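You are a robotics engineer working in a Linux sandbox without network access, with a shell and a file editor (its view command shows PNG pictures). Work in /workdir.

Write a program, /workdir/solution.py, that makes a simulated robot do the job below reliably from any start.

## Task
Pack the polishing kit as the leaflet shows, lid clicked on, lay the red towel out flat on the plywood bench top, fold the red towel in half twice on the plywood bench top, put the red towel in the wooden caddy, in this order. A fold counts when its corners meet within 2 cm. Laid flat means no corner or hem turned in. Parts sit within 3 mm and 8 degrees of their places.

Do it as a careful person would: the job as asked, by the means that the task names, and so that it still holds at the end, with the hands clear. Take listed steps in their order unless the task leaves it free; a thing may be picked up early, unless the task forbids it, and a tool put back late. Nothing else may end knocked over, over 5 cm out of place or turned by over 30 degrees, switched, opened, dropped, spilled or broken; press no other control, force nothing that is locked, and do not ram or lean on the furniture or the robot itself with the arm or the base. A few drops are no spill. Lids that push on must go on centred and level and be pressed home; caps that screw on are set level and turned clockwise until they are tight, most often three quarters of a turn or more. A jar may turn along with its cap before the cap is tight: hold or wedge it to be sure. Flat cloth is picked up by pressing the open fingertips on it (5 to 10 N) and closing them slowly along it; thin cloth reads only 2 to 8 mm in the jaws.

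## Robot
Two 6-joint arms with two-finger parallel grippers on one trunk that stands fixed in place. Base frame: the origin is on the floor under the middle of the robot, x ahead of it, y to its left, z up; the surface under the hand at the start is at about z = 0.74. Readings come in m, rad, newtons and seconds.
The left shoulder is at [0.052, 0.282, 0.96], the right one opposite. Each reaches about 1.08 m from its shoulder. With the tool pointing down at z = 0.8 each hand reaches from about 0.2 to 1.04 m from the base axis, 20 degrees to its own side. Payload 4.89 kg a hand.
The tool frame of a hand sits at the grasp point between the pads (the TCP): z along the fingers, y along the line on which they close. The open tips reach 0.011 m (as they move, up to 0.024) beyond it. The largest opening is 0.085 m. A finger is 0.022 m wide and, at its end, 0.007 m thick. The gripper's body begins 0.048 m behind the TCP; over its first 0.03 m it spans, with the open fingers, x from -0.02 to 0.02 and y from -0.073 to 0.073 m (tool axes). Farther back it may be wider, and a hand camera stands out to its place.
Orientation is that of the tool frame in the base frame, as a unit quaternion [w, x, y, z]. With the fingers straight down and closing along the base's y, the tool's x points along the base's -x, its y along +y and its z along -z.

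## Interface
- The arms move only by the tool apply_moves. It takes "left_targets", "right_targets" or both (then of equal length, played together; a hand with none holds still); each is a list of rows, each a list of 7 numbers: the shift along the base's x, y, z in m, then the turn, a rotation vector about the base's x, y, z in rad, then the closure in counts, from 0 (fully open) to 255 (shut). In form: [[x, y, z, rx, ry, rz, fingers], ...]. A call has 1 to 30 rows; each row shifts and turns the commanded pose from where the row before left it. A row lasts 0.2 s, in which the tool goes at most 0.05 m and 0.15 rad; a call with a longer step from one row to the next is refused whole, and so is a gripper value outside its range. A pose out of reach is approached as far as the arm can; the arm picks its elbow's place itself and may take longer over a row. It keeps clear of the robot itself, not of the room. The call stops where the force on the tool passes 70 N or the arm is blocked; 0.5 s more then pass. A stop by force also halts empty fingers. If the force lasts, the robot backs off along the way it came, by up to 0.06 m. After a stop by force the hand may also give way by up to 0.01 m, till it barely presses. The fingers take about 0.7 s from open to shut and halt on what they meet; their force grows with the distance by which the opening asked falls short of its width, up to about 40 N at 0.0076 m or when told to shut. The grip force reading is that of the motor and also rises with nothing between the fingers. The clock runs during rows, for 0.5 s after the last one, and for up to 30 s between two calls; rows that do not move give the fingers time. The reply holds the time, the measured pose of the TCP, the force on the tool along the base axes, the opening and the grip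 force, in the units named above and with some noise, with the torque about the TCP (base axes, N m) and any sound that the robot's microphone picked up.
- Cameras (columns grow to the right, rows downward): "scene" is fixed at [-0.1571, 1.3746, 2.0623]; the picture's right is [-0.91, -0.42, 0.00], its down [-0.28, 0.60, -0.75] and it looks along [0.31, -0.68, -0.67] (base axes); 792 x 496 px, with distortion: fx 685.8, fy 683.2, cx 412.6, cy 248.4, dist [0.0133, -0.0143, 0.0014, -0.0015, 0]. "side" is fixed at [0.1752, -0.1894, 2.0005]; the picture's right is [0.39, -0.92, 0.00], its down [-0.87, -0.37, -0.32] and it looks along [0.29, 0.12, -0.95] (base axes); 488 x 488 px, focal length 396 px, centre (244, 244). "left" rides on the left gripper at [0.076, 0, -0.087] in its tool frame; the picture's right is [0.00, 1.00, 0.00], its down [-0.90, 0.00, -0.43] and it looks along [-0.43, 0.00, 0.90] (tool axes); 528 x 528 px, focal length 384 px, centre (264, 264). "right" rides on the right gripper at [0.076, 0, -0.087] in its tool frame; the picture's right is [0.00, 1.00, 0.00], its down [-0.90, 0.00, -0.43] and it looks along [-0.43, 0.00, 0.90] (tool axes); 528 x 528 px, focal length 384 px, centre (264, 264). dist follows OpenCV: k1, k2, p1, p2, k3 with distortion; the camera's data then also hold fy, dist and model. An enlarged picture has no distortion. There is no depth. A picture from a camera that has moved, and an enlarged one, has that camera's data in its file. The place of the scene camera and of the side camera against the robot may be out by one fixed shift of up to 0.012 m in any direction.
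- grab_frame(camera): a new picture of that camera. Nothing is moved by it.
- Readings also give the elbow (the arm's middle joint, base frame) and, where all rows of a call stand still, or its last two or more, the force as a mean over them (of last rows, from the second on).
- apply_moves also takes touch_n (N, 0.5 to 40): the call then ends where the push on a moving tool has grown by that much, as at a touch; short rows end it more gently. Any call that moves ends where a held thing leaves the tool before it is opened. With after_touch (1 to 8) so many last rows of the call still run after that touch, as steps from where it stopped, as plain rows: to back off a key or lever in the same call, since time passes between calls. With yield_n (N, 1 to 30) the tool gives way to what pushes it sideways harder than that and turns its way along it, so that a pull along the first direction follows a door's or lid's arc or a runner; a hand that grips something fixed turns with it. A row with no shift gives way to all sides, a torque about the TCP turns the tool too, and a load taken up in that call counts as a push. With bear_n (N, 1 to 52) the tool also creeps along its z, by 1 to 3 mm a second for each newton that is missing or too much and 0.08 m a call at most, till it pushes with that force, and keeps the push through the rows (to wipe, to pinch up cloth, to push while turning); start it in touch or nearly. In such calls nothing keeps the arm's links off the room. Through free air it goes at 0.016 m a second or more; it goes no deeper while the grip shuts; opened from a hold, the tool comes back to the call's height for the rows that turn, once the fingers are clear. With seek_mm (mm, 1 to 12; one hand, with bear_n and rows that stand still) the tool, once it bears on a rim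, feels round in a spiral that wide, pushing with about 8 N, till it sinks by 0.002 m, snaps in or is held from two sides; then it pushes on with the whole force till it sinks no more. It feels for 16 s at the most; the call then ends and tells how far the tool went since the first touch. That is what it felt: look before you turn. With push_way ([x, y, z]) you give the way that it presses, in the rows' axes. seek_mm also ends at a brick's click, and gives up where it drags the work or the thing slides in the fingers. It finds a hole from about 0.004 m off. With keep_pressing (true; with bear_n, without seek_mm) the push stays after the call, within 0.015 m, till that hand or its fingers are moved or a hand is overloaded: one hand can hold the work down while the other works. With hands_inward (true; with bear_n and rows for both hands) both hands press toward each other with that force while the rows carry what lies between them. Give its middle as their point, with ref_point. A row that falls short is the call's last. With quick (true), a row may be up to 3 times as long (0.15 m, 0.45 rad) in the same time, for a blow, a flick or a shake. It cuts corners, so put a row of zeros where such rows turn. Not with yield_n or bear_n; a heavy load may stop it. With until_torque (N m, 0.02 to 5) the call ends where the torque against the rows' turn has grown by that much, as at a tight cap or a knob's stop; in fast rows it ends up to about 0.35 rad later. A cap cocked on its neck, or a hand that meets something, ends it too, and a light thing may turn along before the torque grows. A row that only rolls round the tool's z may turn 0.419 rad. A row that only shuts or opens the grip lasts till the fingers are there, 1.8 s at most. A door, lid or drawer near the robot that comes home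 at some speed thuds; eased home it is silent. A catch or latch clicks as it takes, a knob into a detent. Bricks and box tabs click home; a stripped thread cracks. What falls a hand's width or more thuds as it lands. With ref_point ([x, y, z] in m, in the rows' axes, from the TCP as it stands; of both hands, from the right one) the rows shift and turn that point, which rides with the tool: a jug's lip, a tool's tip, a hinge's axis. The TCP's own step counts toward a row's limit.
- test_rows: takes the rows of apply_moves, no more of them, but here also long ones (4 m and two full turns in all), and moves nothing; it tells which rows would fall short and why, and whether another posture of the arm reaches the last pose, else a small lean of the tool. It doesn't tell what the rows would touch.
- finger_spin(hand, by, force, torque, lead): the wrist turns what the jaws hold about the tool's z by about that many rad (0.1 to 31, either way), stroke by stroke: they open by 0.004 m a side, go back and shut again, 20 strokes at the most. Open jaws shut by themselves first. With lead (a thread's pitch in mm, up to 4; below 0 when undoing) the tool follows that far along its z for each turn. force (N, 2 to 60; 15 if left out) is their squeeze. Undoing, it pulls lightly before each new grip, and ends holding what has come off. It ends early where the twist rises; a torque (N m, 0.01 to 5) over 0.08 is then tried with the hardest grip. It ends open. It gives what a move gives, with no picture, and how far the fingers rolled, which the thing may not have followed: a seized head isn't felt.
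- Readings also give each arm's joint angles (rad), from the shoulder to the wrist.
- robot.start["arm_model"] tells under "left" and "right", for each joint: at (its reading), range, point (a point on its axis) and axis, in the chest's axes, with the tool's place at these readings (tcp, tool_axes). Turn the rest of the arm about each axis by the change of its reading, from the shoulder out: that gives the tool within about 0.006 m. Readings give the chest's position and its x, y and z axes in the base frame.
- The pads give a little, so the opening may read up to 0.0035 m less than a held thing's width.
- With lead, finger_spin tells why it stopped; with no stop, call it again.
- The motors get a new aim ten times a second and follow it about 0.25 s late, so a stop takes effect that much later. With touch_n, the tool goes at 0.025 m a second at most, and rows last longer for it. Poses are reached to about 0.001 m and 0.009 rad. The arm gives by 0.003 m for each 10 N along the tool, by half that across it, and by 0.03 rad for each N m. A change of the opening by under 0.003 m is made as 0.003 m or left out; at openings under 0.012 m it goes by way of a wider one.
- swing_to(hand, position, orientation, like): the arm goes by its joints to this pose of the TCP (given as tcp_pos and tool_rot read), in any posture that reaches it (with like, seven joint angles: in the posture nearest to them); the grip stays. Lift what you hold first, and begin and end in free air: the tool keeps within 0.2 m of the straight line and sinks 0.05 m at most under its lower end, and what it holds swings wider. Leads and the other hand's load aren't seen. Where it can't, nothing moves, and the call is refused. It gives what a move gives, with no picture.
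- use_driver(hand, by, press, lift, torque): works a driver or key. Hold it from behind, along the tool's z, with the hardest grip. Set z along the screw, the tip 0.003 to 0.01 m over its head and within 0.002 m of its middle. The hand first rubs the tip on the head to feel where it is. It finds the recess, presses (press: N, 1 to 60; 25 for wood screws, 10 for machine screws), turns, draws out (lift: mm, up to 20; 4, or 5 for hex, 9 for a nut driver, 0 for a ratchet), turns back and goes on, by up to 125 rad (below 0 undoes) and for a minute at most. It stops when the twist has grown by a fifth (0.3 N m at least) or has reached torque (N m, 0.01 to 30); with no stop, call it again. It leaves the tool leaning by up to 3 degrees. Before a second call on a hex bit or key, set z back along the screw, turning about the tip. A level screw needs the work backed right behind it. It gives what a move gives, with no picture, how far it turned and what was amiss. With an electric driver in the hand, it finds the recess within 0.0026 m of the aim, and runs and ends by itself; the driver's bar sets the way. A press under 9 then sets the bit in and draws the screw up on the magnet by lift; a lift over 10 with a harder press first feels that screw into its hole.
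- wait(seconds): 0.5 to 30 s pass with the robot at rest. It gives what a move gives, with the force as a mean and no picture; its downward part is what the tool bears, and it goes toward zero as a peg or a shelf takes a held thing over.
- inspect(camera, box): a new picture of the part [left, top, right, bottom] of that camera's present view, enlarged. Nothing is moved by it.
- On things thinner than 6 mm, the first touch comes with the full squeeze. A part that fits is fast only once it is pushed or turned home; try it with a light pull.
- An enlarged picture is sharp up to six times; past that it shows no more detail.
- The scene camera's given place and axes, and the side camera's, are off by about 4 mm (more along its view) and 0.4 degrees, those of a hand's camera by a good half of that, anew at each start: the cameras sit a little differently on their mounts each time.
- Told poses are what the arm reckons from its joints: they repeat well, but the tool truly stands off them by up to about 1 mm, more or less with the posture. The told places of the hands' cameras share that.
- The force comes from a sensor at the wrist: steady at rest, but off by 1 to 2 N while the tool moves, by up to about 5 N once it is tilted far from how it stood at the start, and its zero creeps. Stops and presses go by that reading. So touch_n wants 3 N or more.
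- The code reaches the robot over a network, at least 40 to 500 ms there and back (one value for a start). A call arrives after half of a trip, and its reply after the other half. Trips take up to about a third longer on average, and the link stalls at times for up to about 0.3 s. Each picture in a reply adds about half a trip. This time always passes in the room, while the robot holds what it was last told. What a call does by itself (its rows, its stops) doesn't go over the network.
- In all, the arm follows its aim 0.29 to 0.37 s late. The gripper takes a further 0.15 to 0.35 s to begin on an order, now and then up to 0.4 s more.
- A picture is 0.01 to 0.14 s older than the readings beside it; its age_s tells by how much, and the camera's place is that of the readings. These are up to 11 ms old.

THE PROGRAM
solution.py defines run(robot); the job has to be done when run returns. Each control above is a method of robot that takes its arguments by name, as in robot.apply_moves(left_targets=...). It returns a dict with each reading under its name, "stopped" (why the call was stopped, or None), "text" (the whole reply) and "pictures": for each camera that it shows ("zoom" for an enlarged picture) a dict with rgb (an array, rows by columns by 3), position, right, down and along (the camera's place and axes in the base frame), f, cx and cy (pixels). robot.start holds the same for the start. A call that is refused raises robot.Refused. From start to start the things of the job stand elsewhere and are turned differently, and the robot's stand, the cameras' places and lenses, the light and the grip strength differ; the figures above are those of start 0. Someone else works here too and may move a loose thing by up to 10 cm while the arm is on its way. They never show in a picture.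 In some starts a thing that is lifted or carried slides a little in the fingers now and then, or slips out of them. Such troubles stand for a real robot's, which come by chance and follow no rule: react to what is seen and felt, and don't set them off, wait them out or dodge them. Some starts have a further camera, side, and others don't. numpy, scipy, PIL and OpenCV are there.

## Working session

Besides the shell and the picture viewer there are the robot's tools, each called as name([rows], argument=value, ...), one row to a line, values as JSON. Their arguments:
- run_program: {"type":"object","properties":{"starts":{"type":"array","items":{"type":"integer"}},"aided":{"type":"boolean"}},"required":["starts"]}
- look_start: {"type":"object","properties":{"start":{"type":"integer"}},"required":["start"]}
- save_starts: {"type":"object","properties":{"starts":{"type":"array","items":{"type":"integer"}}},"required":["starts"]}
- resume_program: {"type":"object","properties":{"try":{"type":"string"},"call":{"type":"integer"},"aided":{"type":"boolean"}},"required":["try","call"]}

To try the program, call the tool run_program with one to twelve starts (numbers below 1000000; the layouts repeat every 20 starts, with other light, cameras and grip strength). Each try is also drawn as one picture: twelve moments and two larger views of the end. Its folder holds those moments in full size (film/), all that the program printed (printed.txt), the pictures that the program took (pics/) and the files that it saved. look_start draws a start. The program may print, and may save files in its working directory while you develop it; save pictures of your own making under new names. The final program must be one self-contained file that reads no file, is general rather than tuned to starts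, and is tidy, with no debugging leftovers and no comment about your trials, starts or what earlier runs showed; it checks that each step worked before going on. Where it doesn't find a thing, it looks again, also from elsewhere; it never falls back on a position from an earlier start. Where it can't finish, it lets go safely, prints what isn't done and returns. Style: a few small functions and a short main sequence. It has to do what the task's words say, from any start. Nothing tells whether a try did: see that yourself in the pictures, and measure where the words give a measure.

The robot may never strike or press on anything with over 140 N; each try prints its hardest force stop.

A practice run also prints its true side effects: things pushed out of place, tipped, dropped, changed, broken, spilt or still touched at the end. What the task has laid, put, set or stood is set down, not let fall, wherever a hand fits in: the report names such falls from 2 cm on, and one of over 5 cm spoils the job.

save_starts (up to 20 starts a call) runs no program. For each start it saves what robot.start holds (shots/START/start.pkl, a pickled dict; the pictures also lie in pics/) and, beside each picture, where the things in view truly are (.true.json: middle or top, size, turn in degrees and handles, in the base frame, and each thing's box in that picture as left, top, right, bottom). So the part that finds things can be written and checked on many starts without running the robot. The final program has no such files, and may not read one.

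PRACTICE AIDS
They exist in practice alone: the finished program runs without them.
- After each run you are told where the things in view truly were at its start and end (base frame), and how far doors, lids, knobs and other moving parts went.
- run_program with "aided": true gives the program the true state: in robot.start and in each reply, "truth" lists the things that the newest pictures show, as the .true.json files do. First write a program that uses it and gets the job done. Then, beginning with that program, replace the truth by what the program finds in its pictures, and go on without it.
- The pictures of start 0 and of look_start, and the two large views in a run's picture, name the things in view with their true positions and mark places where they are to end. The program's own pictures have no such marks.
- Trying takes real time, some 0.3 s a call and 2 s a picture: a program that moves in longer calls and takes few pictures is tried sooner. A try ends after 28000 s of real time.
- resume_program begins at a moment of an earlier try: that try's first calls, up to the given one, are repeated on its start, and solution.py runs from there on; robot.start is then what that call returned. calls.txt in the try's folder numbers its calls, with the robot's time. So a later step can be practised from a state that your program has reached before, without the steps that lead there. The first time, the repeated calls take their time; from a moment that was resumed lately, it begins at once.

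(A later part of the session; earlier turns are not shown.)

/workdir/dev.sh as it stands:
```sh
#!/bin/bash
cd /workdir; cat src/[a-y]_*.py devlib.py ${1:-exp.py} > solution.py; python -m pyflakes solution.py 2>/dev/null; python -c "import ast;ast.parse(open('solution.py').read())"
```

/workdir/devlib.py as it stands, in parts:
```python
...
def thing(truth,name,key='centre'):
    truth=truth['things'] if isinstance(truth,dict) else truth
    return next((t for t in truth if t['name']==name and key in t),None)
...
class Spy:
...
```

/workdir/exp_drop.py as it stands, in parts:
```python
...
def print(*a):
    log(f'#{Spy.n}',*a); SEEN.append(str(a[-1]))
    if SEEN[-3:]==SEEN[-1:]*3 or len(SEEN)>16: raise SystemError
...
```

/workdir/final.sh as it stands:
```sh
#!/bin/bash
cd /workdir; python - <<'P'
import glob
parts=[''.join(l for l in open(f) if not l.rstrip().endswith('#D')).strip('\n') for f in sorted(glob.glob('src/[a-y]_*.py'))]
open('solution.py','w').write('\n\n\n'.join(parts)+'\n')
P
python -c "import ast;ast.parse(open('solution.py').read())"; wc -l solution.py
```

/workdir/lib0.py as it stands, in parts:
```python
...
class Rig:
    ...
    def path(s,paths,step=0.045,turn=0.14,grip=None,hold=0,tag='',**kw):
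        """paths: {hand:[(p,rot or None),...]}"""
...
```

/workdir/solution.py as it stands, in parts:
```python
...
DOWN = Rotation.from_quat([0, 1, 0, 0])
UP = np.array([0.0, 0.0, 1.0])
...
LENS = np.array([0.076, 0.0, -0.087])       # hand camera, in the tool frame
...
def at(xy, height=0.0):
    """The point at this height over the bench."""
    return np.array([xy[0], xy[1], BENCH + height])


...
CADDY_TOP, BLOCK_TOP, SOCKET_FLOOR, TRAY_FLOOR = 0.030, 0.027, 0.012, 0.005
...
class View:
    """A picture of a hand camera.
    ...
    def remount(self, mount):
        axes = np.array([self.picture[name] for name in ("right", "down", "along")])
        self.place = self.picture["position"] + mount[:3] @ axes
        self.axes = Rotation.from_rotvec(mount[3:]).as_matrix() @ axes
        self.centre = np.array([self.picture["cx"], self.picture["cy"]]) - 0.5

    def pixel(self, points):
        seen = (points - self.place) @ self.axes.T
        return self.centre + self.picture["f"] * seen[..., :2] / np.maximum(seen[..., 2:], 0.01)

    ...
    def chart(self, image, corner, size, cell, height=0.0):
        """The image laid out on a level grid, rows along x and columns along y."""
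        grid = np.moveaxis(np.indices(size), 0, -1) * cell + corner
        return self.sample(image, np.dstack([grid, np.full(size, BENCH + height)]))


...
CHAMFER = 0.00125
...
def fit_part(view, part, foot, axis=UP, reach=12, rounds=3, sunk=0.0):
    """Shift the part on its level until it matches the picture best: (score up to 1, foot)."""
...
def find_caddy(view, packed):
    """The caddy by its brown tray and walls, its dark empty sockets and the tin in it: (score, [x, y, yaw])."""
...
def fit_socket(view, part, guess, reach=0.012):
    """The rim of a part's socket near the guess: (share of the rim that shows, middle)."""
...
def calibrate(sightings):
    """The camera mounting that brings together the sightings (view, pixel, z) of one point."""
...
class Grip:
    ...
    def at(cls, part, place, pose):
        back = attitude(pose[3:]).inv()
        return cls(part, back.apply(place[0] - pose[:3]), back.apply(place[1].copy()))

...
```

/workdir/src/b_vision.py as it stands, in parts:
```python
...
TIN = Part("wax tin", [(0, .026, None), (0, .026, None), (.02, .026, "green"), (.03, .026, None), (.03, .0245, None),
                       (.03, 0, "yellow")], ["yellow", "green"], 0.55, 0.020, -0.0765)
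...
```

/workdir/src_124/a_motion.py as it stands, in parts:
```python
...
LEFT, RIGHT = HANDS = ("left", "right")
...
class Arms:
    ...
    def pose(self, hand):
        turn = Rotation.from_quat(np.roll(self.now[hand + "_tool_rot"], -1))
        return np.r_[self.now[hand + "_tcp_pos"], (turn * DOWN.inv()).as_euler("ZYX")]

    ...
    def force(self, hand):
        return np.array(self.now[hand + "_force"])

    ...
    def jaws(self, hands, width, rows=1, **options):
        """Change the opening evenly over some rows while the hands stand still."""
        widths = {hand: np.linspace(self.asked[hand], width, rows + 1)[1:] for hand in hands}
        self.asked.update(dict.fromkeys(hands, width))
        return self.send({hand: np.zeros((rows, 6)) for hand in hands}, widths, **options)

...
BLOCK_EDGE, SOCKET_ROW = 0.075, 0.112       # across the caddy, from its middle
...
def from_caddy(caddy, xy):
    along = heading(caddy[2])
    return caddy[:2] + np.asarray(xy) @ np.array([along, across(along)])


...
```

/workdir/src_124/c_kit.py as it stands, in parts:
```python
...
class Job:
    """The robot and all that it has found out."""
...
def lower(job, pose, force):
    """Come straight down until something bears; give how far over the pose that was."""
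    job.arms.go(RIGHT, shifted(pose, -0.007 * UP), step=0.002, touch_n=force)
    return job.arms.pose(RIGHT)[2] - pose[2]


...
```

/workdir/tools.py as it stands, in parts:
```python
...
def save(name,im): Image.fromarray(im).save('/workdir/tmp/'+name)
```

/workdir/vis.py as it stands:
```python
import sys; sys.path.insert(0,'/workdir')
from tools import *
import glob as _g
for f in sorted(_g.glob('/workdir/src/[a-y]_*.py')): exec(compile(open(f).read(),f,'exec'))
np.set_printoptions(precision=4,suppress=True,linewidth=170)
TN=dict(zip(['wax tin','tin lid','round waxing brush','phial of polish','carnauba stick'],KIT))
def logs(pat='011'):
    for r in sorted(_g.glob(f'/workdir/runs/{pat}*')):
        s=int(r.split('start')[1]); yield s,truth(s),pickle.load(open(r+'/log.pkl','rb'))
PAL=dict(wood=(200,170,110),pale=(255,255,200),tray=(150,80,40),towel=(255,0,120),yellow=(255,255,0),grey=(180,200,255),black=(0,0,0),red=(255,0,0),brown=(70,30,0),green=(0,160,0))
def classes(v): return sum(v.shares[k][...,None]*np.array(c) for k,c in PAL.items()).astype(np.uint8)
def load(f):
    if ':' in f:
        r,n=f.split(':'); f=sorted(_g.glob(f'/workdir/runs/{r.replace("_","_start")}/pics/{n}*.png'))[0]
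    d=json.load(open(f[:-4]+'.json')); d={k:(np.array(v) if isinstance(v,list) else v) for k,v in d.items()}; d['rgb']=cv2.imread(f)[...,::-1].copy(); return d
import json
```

View /workdir/tmp/sheet2.png

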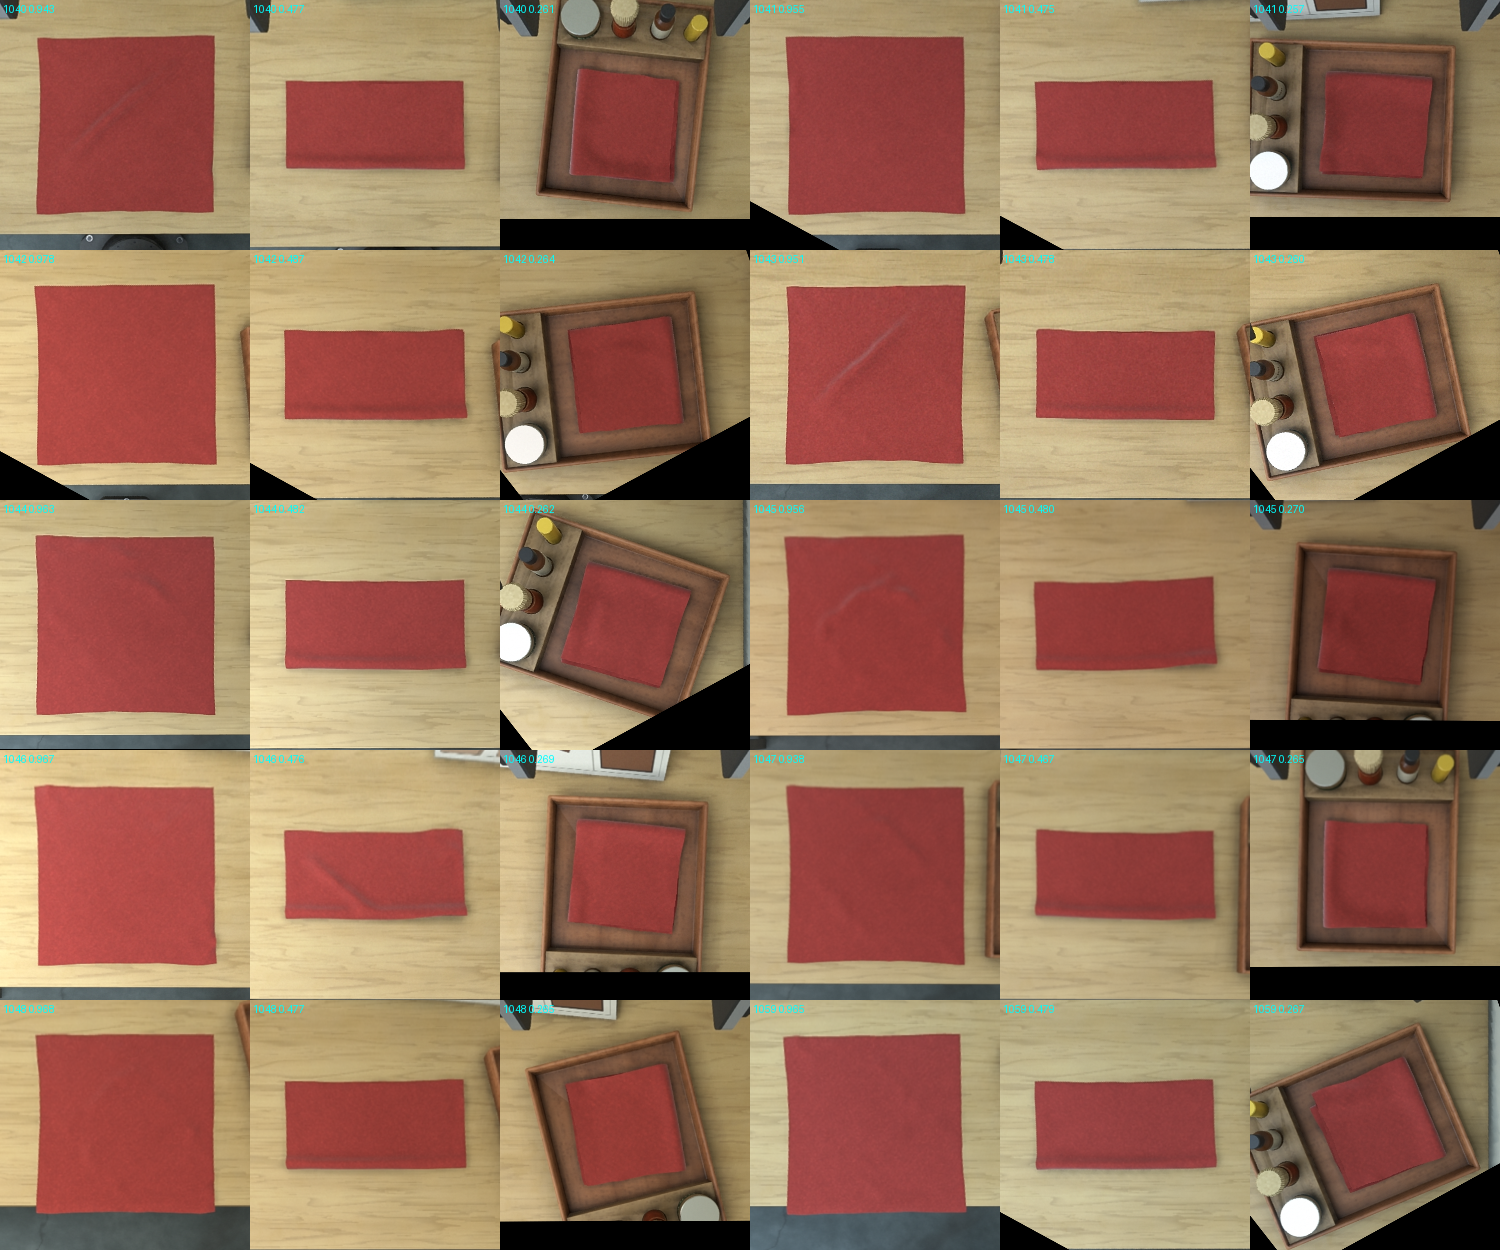

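View /workdir/tmp/sheet.png

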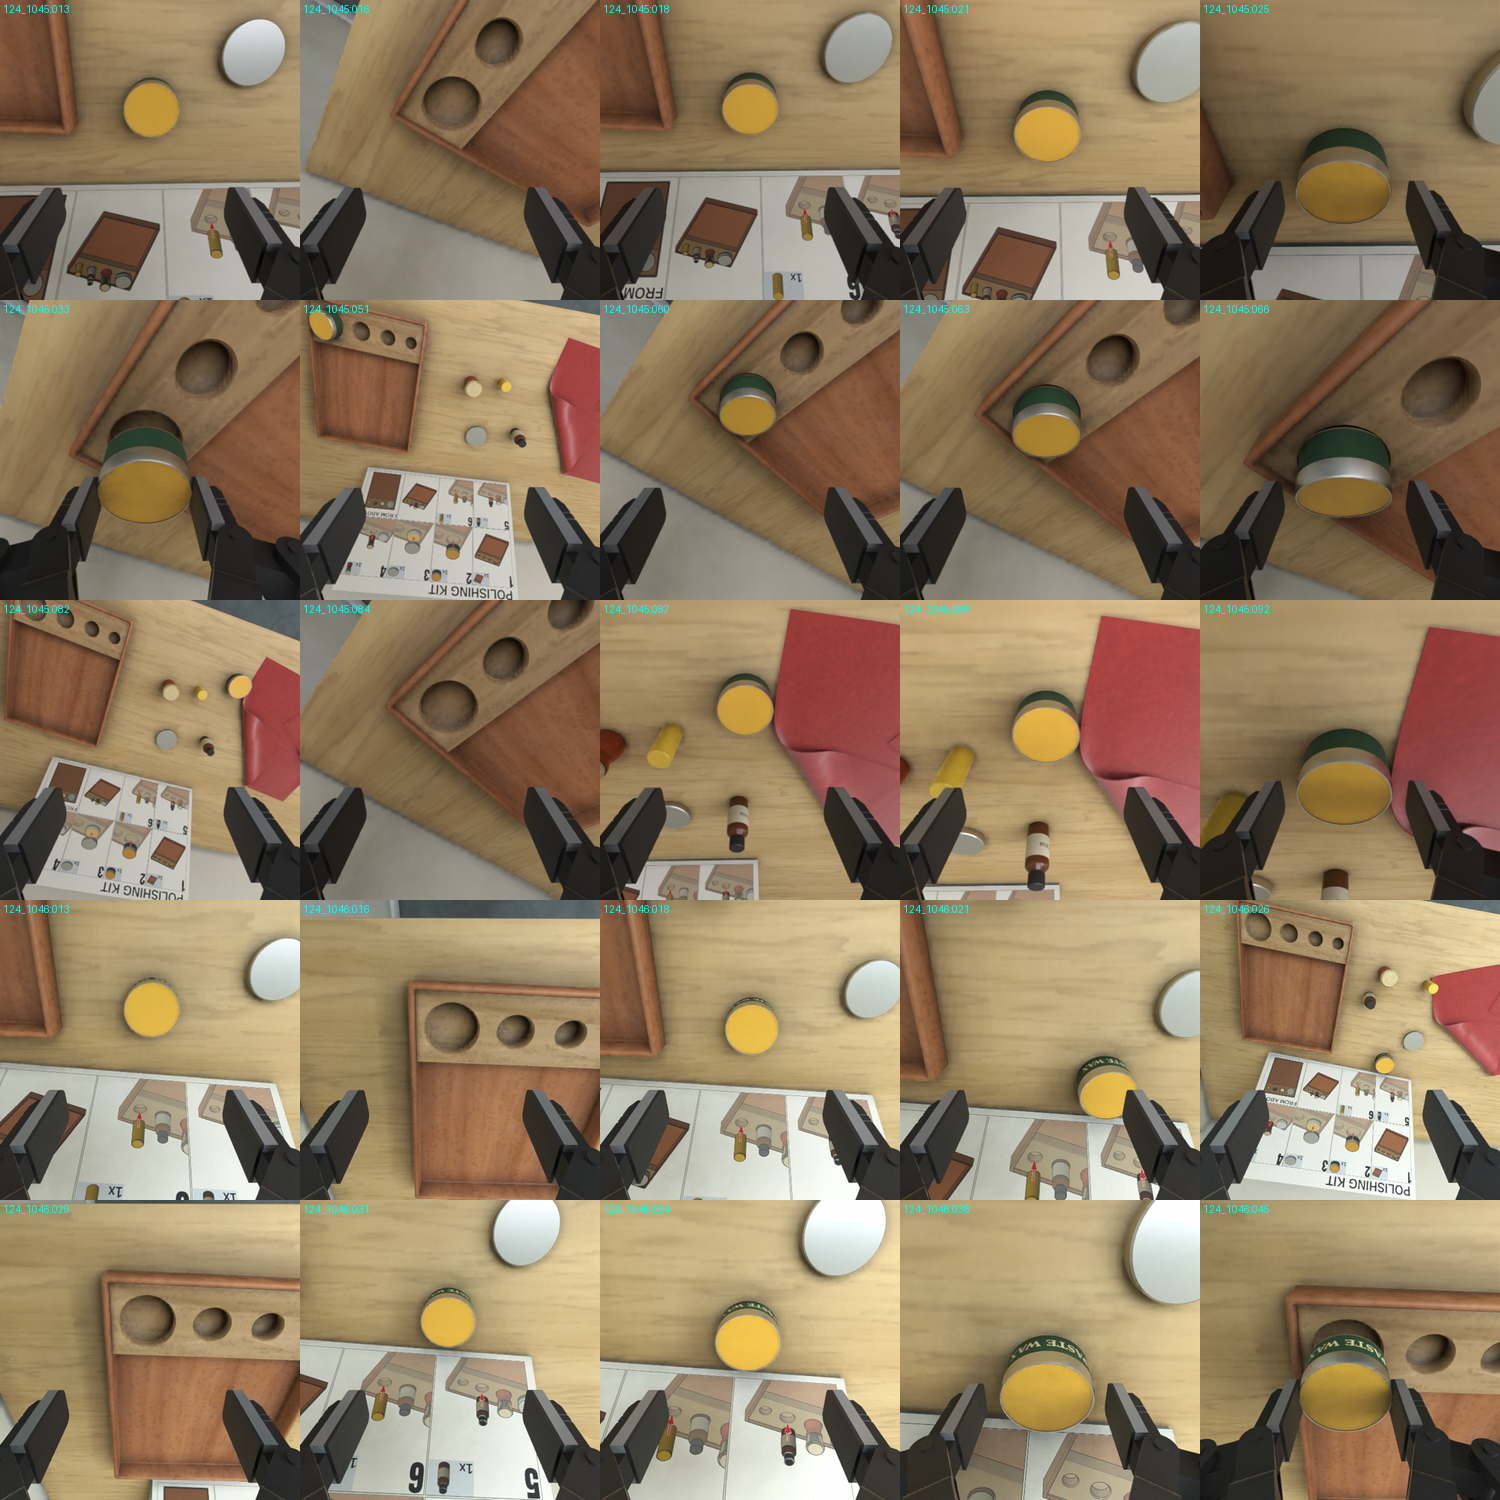

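```bash
cd /workdir && sed -n 1,50p runs/124_start1045/calls.txt | tr '\n' ';'; ls runs/124_start1045/pics | grep right.png | head -14 | tr '\n' ' '; cat > tmp/c45.py <<'E'
import sys; sys.path.insert(0,'/workdir')
from vis import load
from solution import *
import glob
for run in ('124_start1045','117_start1025','118_start1035'):
  print(run)
  for f in sorted(glob.glob(f'/workdir/runs/{run}/pics/*_right.png'))[1:13]:
    p=load(f); R=np.array([p['right'],p['down'],p['along']])
    # tool axes
    T=np.array([[0,1,0],[-0.9026,0,-0.4305],[-0.4305,0,0.9026]])
    M=R.T@T; rot=Rotation.from_matrix(M); tcp=p['position']-M@LENS
    print(f[-13:],np.round(tcp,4),np.round((rot*DOWN.inv()).as_euler('ZYX'),2))
E
./py tmp/c45.py
```

```text
1 3.5 s apply_moves;2 3.6 s grab_frame;3 6.8 s apply_moves;4 7.0 s grab_frame;5 12.5 s apply_moves;6 12.8 s grab_frame;7 19.3 s apply_moves;8 19.5 s grab_frame;9 23.9 s apply_moves;10 24.1 s grab_frame;11 28.2 s apply_moves;12 28.4 s grab_frame;13 32.3 s apply_moves;14 32.5 s grab_frame;15 34.7 s apply_moves;16 34.9 s grab_frame;17 36.6 s apply_moves;18 39.9 s apply_moves;19 40.1 s grab_frame;20 42.4 s apply_moves;21 44.3 s apply_moves;22 51.0 s apply_moves;23 52.2 s apply_moves;24 53.6 s apply_moves;25 54.9 s apply_moves;26 55.1 s grab_frame;27 59.5 s apply_moves;28 77.0 s apply_moves;29 79.6 s apply_moves;30 81.5 s apply_moves;31 83.4 s apply_moves;32 86.2 s apply_moves;33 87.7 s apply_moves;34 89.7 s apply_moves;35 91.3 s apply_moves;36 93.1 s apply_moves;37 94.4 s apply_moves;38 98.9 s apply_moves;39 99.1 s grab_frame;40 105.3 s apply_moves;41 108.2 s apply_moves;42 109.7 s apply_moves;43 111.4 s apply_moves;44 113.1 s apply_moves;45 116.0 s apply_moves;46 116.2 s grab_frame;47 118.3 s apply_moves;48 118.6 s grab_frame;49 120.3 s apply_moves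;50 123.7 s apply_moves;000_right.png 002_right.png 005_right.png 008_right.png 011_right.png 013_right.png 016_right.png 018_right.png 021_right.png 025_right.png 033_right.png 051_right.png 060_right.png 063_right.png 124_start1045
002_right.png [ 0.4801 -0.2989  1.2007] [ 0.  0. -0.]
005_right.png [ 0.6944 -0.3001  1.1989] [-0.   -0.05 -0.  ]
008_right.png [ 0.8958 -0.3175  0.8801] [-1.6   0.    0.01]
011_right.png [ 0.8959 -0.2751  0.8802] [ 1.6  -0.01  0.  ]
013_right.png [ 0.9165 -0.297   0.88  ] [-0. -0. -0.]
016_right.png [ 0.6402 -0.5563  0.8835] [-1.  -0.2  0. ]
018_right.png [ 0.8943 -0.2956  0.882 ] [ 0.  -0.2 -0. ]
021_right.png [ 0.8929 -0.2932  0.8425] [ 0.  -0.2 -0. ]
025_right.png [ 0.8945 -0.2919  0.782 ] [ 0.   -0.21 -0.  ]
033_right.png [ 0.6423 -0.5492  0.8305] [-0.99 -0.19 -0.  ]
051_right.png [ 0.6942 -0.2997  1.1986] [ 0.15 -0.05 -0.  ]
060_right.png [ 0.639  -0.5507  0.8992] [-0.8 -0.2 -0. ]
117_start1025
002_right.png [ 0.4805 -0.3001  1.1991] [-0.  0.  0.]
005_right.png [ 0.6943 -0.2992  1.1995] [-0.   -0.05  0.  ]
008_right.png [ 0.8955 -0.3148  0.8804] [-1.6 -0.  -0. ]
011_right.png [ 0.8958 -0.275   0.8807] [ 1.6  0.  -0. ]
013_right.png [ 0.9153 -0.295   0.8792] [-0. -0.  0.]
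016_right.png [ 0.6419 -0.5514  0.8844] [-0.81 -0.2   0.  ]
019_right.png [ 0.8942 -0.2943  0.8826] [ 0.  -0.2 -0. ]
021_right.png [ 0.8948 -0.2919  0.8419] [-0.  -0.2  0. ]
026_right.png [ 0.6941 -0.2993  1.1995] [ 0.15 -0.05 -0.01]
029_right.png [ 0.6407 -0.5481  0.8844] [-0.6 -0.2  0. ]
031_right.png [ 0.7967 -0.2839  0.8821] [ 0.   -0.21  0.  ]
034_right.png [ 0.7972 -0.284   0.8418] [ 0.  -0.2  0. ]
118_start1035
002_right.png [ 0.4796 -0.3001  1.1998] [-0. -0. -0.]
005_right.png [ 0.6461 -0.3001  1.1991] [-0.   -0.05  0.01]
008_right.png [ 0.8485 -0.175   0.88  ] [-1.6  0.  -0. ]
011_right.png [ 0.8487 -0.1356  0.8802] [ 1.6  0.  -0. ]
013_right.png [ 0.8692 -0.1549  0.8797] [-0.  0. -0.]
016_right.png [ 0.849  -0.3065  0.8828] [0.01 0.   0.  ]
018_right.png [ 0.8496 -0.155   0.8802] [-0.  0.  0.]
020_right.png [ 0.8461 -0.1565  0.8407] [-0.  0.  0.]
024_right.png [ 0.8464 -0.1563  0.7806] [-0.  0.  0.]
033_right.png [ 0.8481 -0.307   0.8285] [0. 0. 0.]
047_right.png [ 0.8488 -0.3079  0.8856] [-0.  0.  0.]
049_right.png [ 0.7503 -0.1118  0.8619] [ 0.8 -0.   0. ]
```

```bash
cd /workdir && cat > exp_r.py <<'E'
def begin(job): pass
def run(robot):
    robot=Spy(robot); robot.start=robot.wait(seconds=0.5); job=Job(robot); arms=job.arms
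    arms.asked[RIGHT]=2*TIN.radius-0.016
    def state(tag):
        tr=robot.grab_frame(camera='scene')['truth']; c=thing(tr,'wooden caddy'); t=thing(tr,'wax tin')
        caddy=np.array([*c['centre'][:2],np.radians(c['yaw'])])
        builtins.print(tag,'tin',t['centre'],t['foot_top_z'],'off',np.round(1000*(np.array(t['centre'][:2])-from_caddy(caddy,[TIN.socket,SOCKET_ROW])),1),'caddy',c['centre'],c['yaw'],'tcp',arms.pose(RIGHT).round(4),arms.force(RIGHT).round(1))
    state('over')
    p=arms.pose(RIGHT); home=np.r_[p[:2],0.782+0.012,p[3:]]
    builtins.print(lower(job,home,12),arms.now['stopped']); state('low')
    arms.jaws([RIGHT], arms.asked[RIGHT], rows=2, bear_n=12, seek_mm=4, push_way=[0, 0, -1])
    builtins.print(arms.now['text'][:500]); state('seek')
E
./dev.sh exp_r.py
```

```text
(no output)
```

resume_program(try="124_start1045", call=26, aided=true)

```text
start 1045: the program ran to its end; ended at 80 s after 6 calls; force stops 0; side effects: kit tin is still touched; picture: runs/125_start1045/film.png
truly, at the start (base frame, m): wooden caddy middle [0.76, -0.482, 0.755], turned 88.0 degrees; wax tin middle [0.897, -0.293, 0.755], turned 105.0 degrees; round waxing brush middle [0.717, -0.243, 0.776], turned -179.0 degrees; phial of polish middle [0.826, -0.1, 0.776], turned -154.0 degrees; carnauba stick middle [0.705, -0.17, 0.765], turned -142.0 degrees; tin lid middle [0.851, -0.202, 0.745], turned -47.0 degrees; red towel middle [0.768, 0.096, 0.744], its own corners [[0.722, 0.077, 0.742], [0.589, -0.05, 0.741], [0.777, 0.136, 0.742], [0.955, 0.231, 0.741]], 68% lying open; plywood bench top top [0.89, -0.135, 0.74], turned -90.0 degrees; wooden caddy top [0.797, -0.483, 0.745], turned 88.0 degrees
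truly, at the end (base frame, m): wooden caddy middle [0.756, -0.482, 0.755], turned 87.0 degrees; wax tin middle [0.641, -0.556, 0.774], turned 46.0 degrees; round waxing brush middle [0.717, -0.243, 0.776], turned -179.0 degrees; phial of polish middle [0.826, -0.1, 0.776], turned -154.0 degrees; carnauba stick middle [0.705, -0.17, 0.765], turned -142.0 degrees; tin lid middle [0.851, -0.202, 0.745], turned -47.0 degrees; red towel middle [0.768, 0.096, 0.744], its own corners [[0.722, 0.077, 0.742], [0.589, -0.05, 0.741], [0.777, 0.136, 0.742], [0.955, 0.231, 0.741]], 68% lying open; plywood bench top top [0.89, -0.135, 0.74], turned -90.0 degrees; wooden caddy top [0.793, -0.484, 0.745], turned 87.0 degrees
over tin [0.644, -0.551, 0.803] [0.788, 0.819] off [-1.4  3.5] caddy [0.76, -0.482, 0.755] 88.0 tcp [ 0.6426 -0.5498  0.8311 -0.9932 -0.1944  0.0028] [ 0.   0.  -0.5]
0.009399999999999964 stopped in row 19 (right hand): the force on the tool changed by as much as was asked; the commanded pose now lies on the row's line, as far along as the tool got
low tin [0.644, -0.551, 0.778] [0.756, 0.8] off [ 0.9 -1.5] caddy [0.759, -0.479, 0.755] 87.0 tcp [ 0.643  -0.5505  0.8034 -0.9928 -0.1946 -0.0017] [-0.5 -0.7 -1.4]
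time: 79.1
left_tcp_pos: [0.3599, 0.4596, 1.05]
left_tool_rot: [0.001, 0.001, 1.0, 0.0]
left_force: [0.4, 0.3, -0.3]
left_mean force: [0.33, 0.29, -0.36]
left_torque: [-0.03, 0.05, 0.01]
left_grip_width: 0.0852
left_grip_force: 0.1
left_joint angles: [-0.592, -0.545, 0.0, 2.196, 1.653, 1.569, -0.592]
left_elbow: [-0.119, 0.292, 1.3239]
right_tcp_pos: [0.6405, -0.5557, 0.7987]
right_tool_rot: [0.092, 0.476, 0.874, -0.045]
right_force: [0.6, -4.9, 6.1]
right_mean force: [0.2, -0.54, 7.19]
right_to
seek tin [0.641, -0.556, 0.774] [0.749, 0.798] off [ 0.9 -3.5] caddy [0.756, -0.482, 0.755] 87.0 tcp [ 0.6405 -0.5557  0.7987 -0.9983 -0.2049  0.0091] [ 0.6 -4.9  6.1]
```

```bash
cd /workdir && ./final.sh && cat > tmp/c45b.py <<'E'
import sys; sys.path.insert(0,'/workdir')
from vis import load
from solution import *
import glob
from PIL import Image,ImageDraw
S=500; W=Image.new('RGB',(S*3,S*2))
for j,(run,tin,cad) in enumerate([('124_start1045',(0.897,-0.293),(0.76,-0.482,88)),('117_start1025',(0.897,-0.293),(0.76,-0.482,88)),('118_start1035',(0.846,-0.157),(0.723,-0.358,-103))]):
    fs=sorted(glob.glob(f'/workdir/runs/{run}/pics/*_right.png'))[1:]
    tint=View(load(fs[0])).bench; views=[View(load(f),bench=tint) for f in fs[1:5]]
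    sc,caddy=find_caddy(views[0],[])
    foot=at(tin); fits=[(v,*fit_part(v,TIN,foot,reach=25)) for v in views]
    print(run,[(round(float(s),2),np.round(1000*(p[:2]-tin),1).tolist()) for v,s,p in fits])
    tops=[(v,p+TIN.height*UP) for v,s,p in fits if s>0.7]
    m=calibrate([(v,v.pixel(t),t[2]) for v,t in tops]); print(' mount',np.round(1000*m,1))
    for v in views: v.remount(m)
    print(' after',[np.round(1000*(fit_part(v,TIN,foot)[1][:2]-tin),1).tolist() for v in views])
    true=from_caddy(np.array([*cad[:2],np.radians(cad[2])]),[TIN.socket,SOCKET_ROW]); guess=from_caddy(caddy,[TIN.socket,SOCKET_ROW])
    v=View(load(fs[5]),m,tint); s,mid=fit_socket(v,TIN,guess)
    print(' guess',np.round(1000*(guess-true),1),'fit',round(float(s),2),np.round(1000*(mid-true),1),mid)
    cell=0.0002; corner=mid-S/2*cell
    im=Image.fromarray(v.chart(v.picture['rgb'],corner,(S,S),cell,BLOCK_TOP)); W.paste(im,(j*S,S)); d=ImageDraw.Draw(im); r=(TIN.radius+CHAMFER)/cell
    d.ellipse([S/2-r,S/2-r,S/2+r,S/2+r],outline=(0,255,0)); t=(true-corner)/cell; d.ellipse([t[1]-r,t[0]-r,t[1]+r,t[0]+r],outline=(0,200,255)); W.paste(im,(j*S,0))
W.save('/workdir/tmp/sheet.png')
E
./py tmp/c45b.py
```

```text
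1605 solution.py
124_start1045 [(0.78, [-0.9, -3.9]), (0.92, [-3.6, 1.2]), (0.9, [2.6, -0.7]), (0.92, [-1.9, -2.7])]
 mount [ 2.6  1.   0.6 -0.5 -2.  -0.2]
 after [[-0.1, -0.1], [-0.6, 0.1], [-0.4, 0.3], [-0.9, 0.3]]
 guess [-3.4 -3.5] fit 0.86 [-2.3  2.5] [ 0.6431 -0.5521]
117_start1025 [(0.79, [-1.4, -2.0]), (0.93, [-1.7, 1.6]), (0.9, [1.3, -0.6]), (0.93, [-1.3, -1.0])]
 mount [ 1.2  0.9  0.3  0.3 -1.4 -0. ]
 after [[-0.1, 0.0], [-0.3, 0.5], [-0.2, 0.4], [-0.2, 0.5]]
 guess [-2.4  1.7] fit 0.82 [-1.4  2.5] [ 0.644  -0.5521]
118_start1035 [(0.78, [4.0, 1.8]), (0.92, [-0.4, -0.6]), (0.9, [0.4, 1.8]), (0.93, [1.0, 0.3])]
 mount [ 0.5 -0.7  0.9 -2.9  0.9  0.8]
 after [[1.2, 1.2], [0.1, 0.5], [0.1, 0.7], [-0.1, 0.6]]
 guess [0.3 1.4] fit 0.84 [-0.6  1. ] [ 0.8487 -0.3077]
```

View /workdir/tmp/sheet.png

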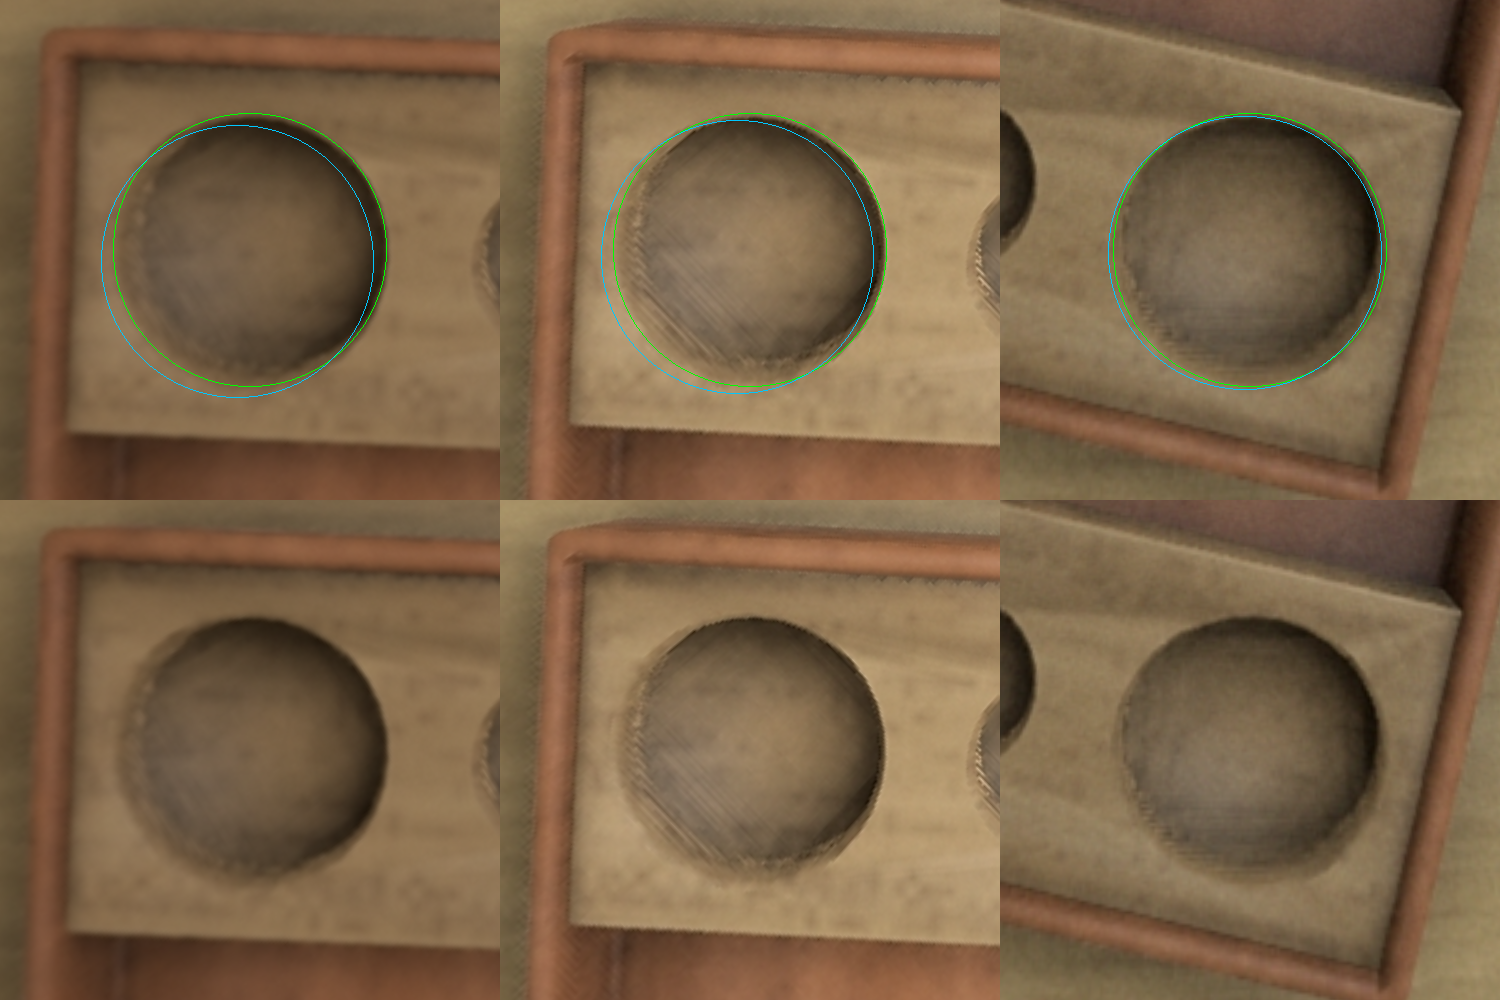

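```bash
cd /workdir && cmp solution.py solution_124.py && echo same
```

```text
same
```

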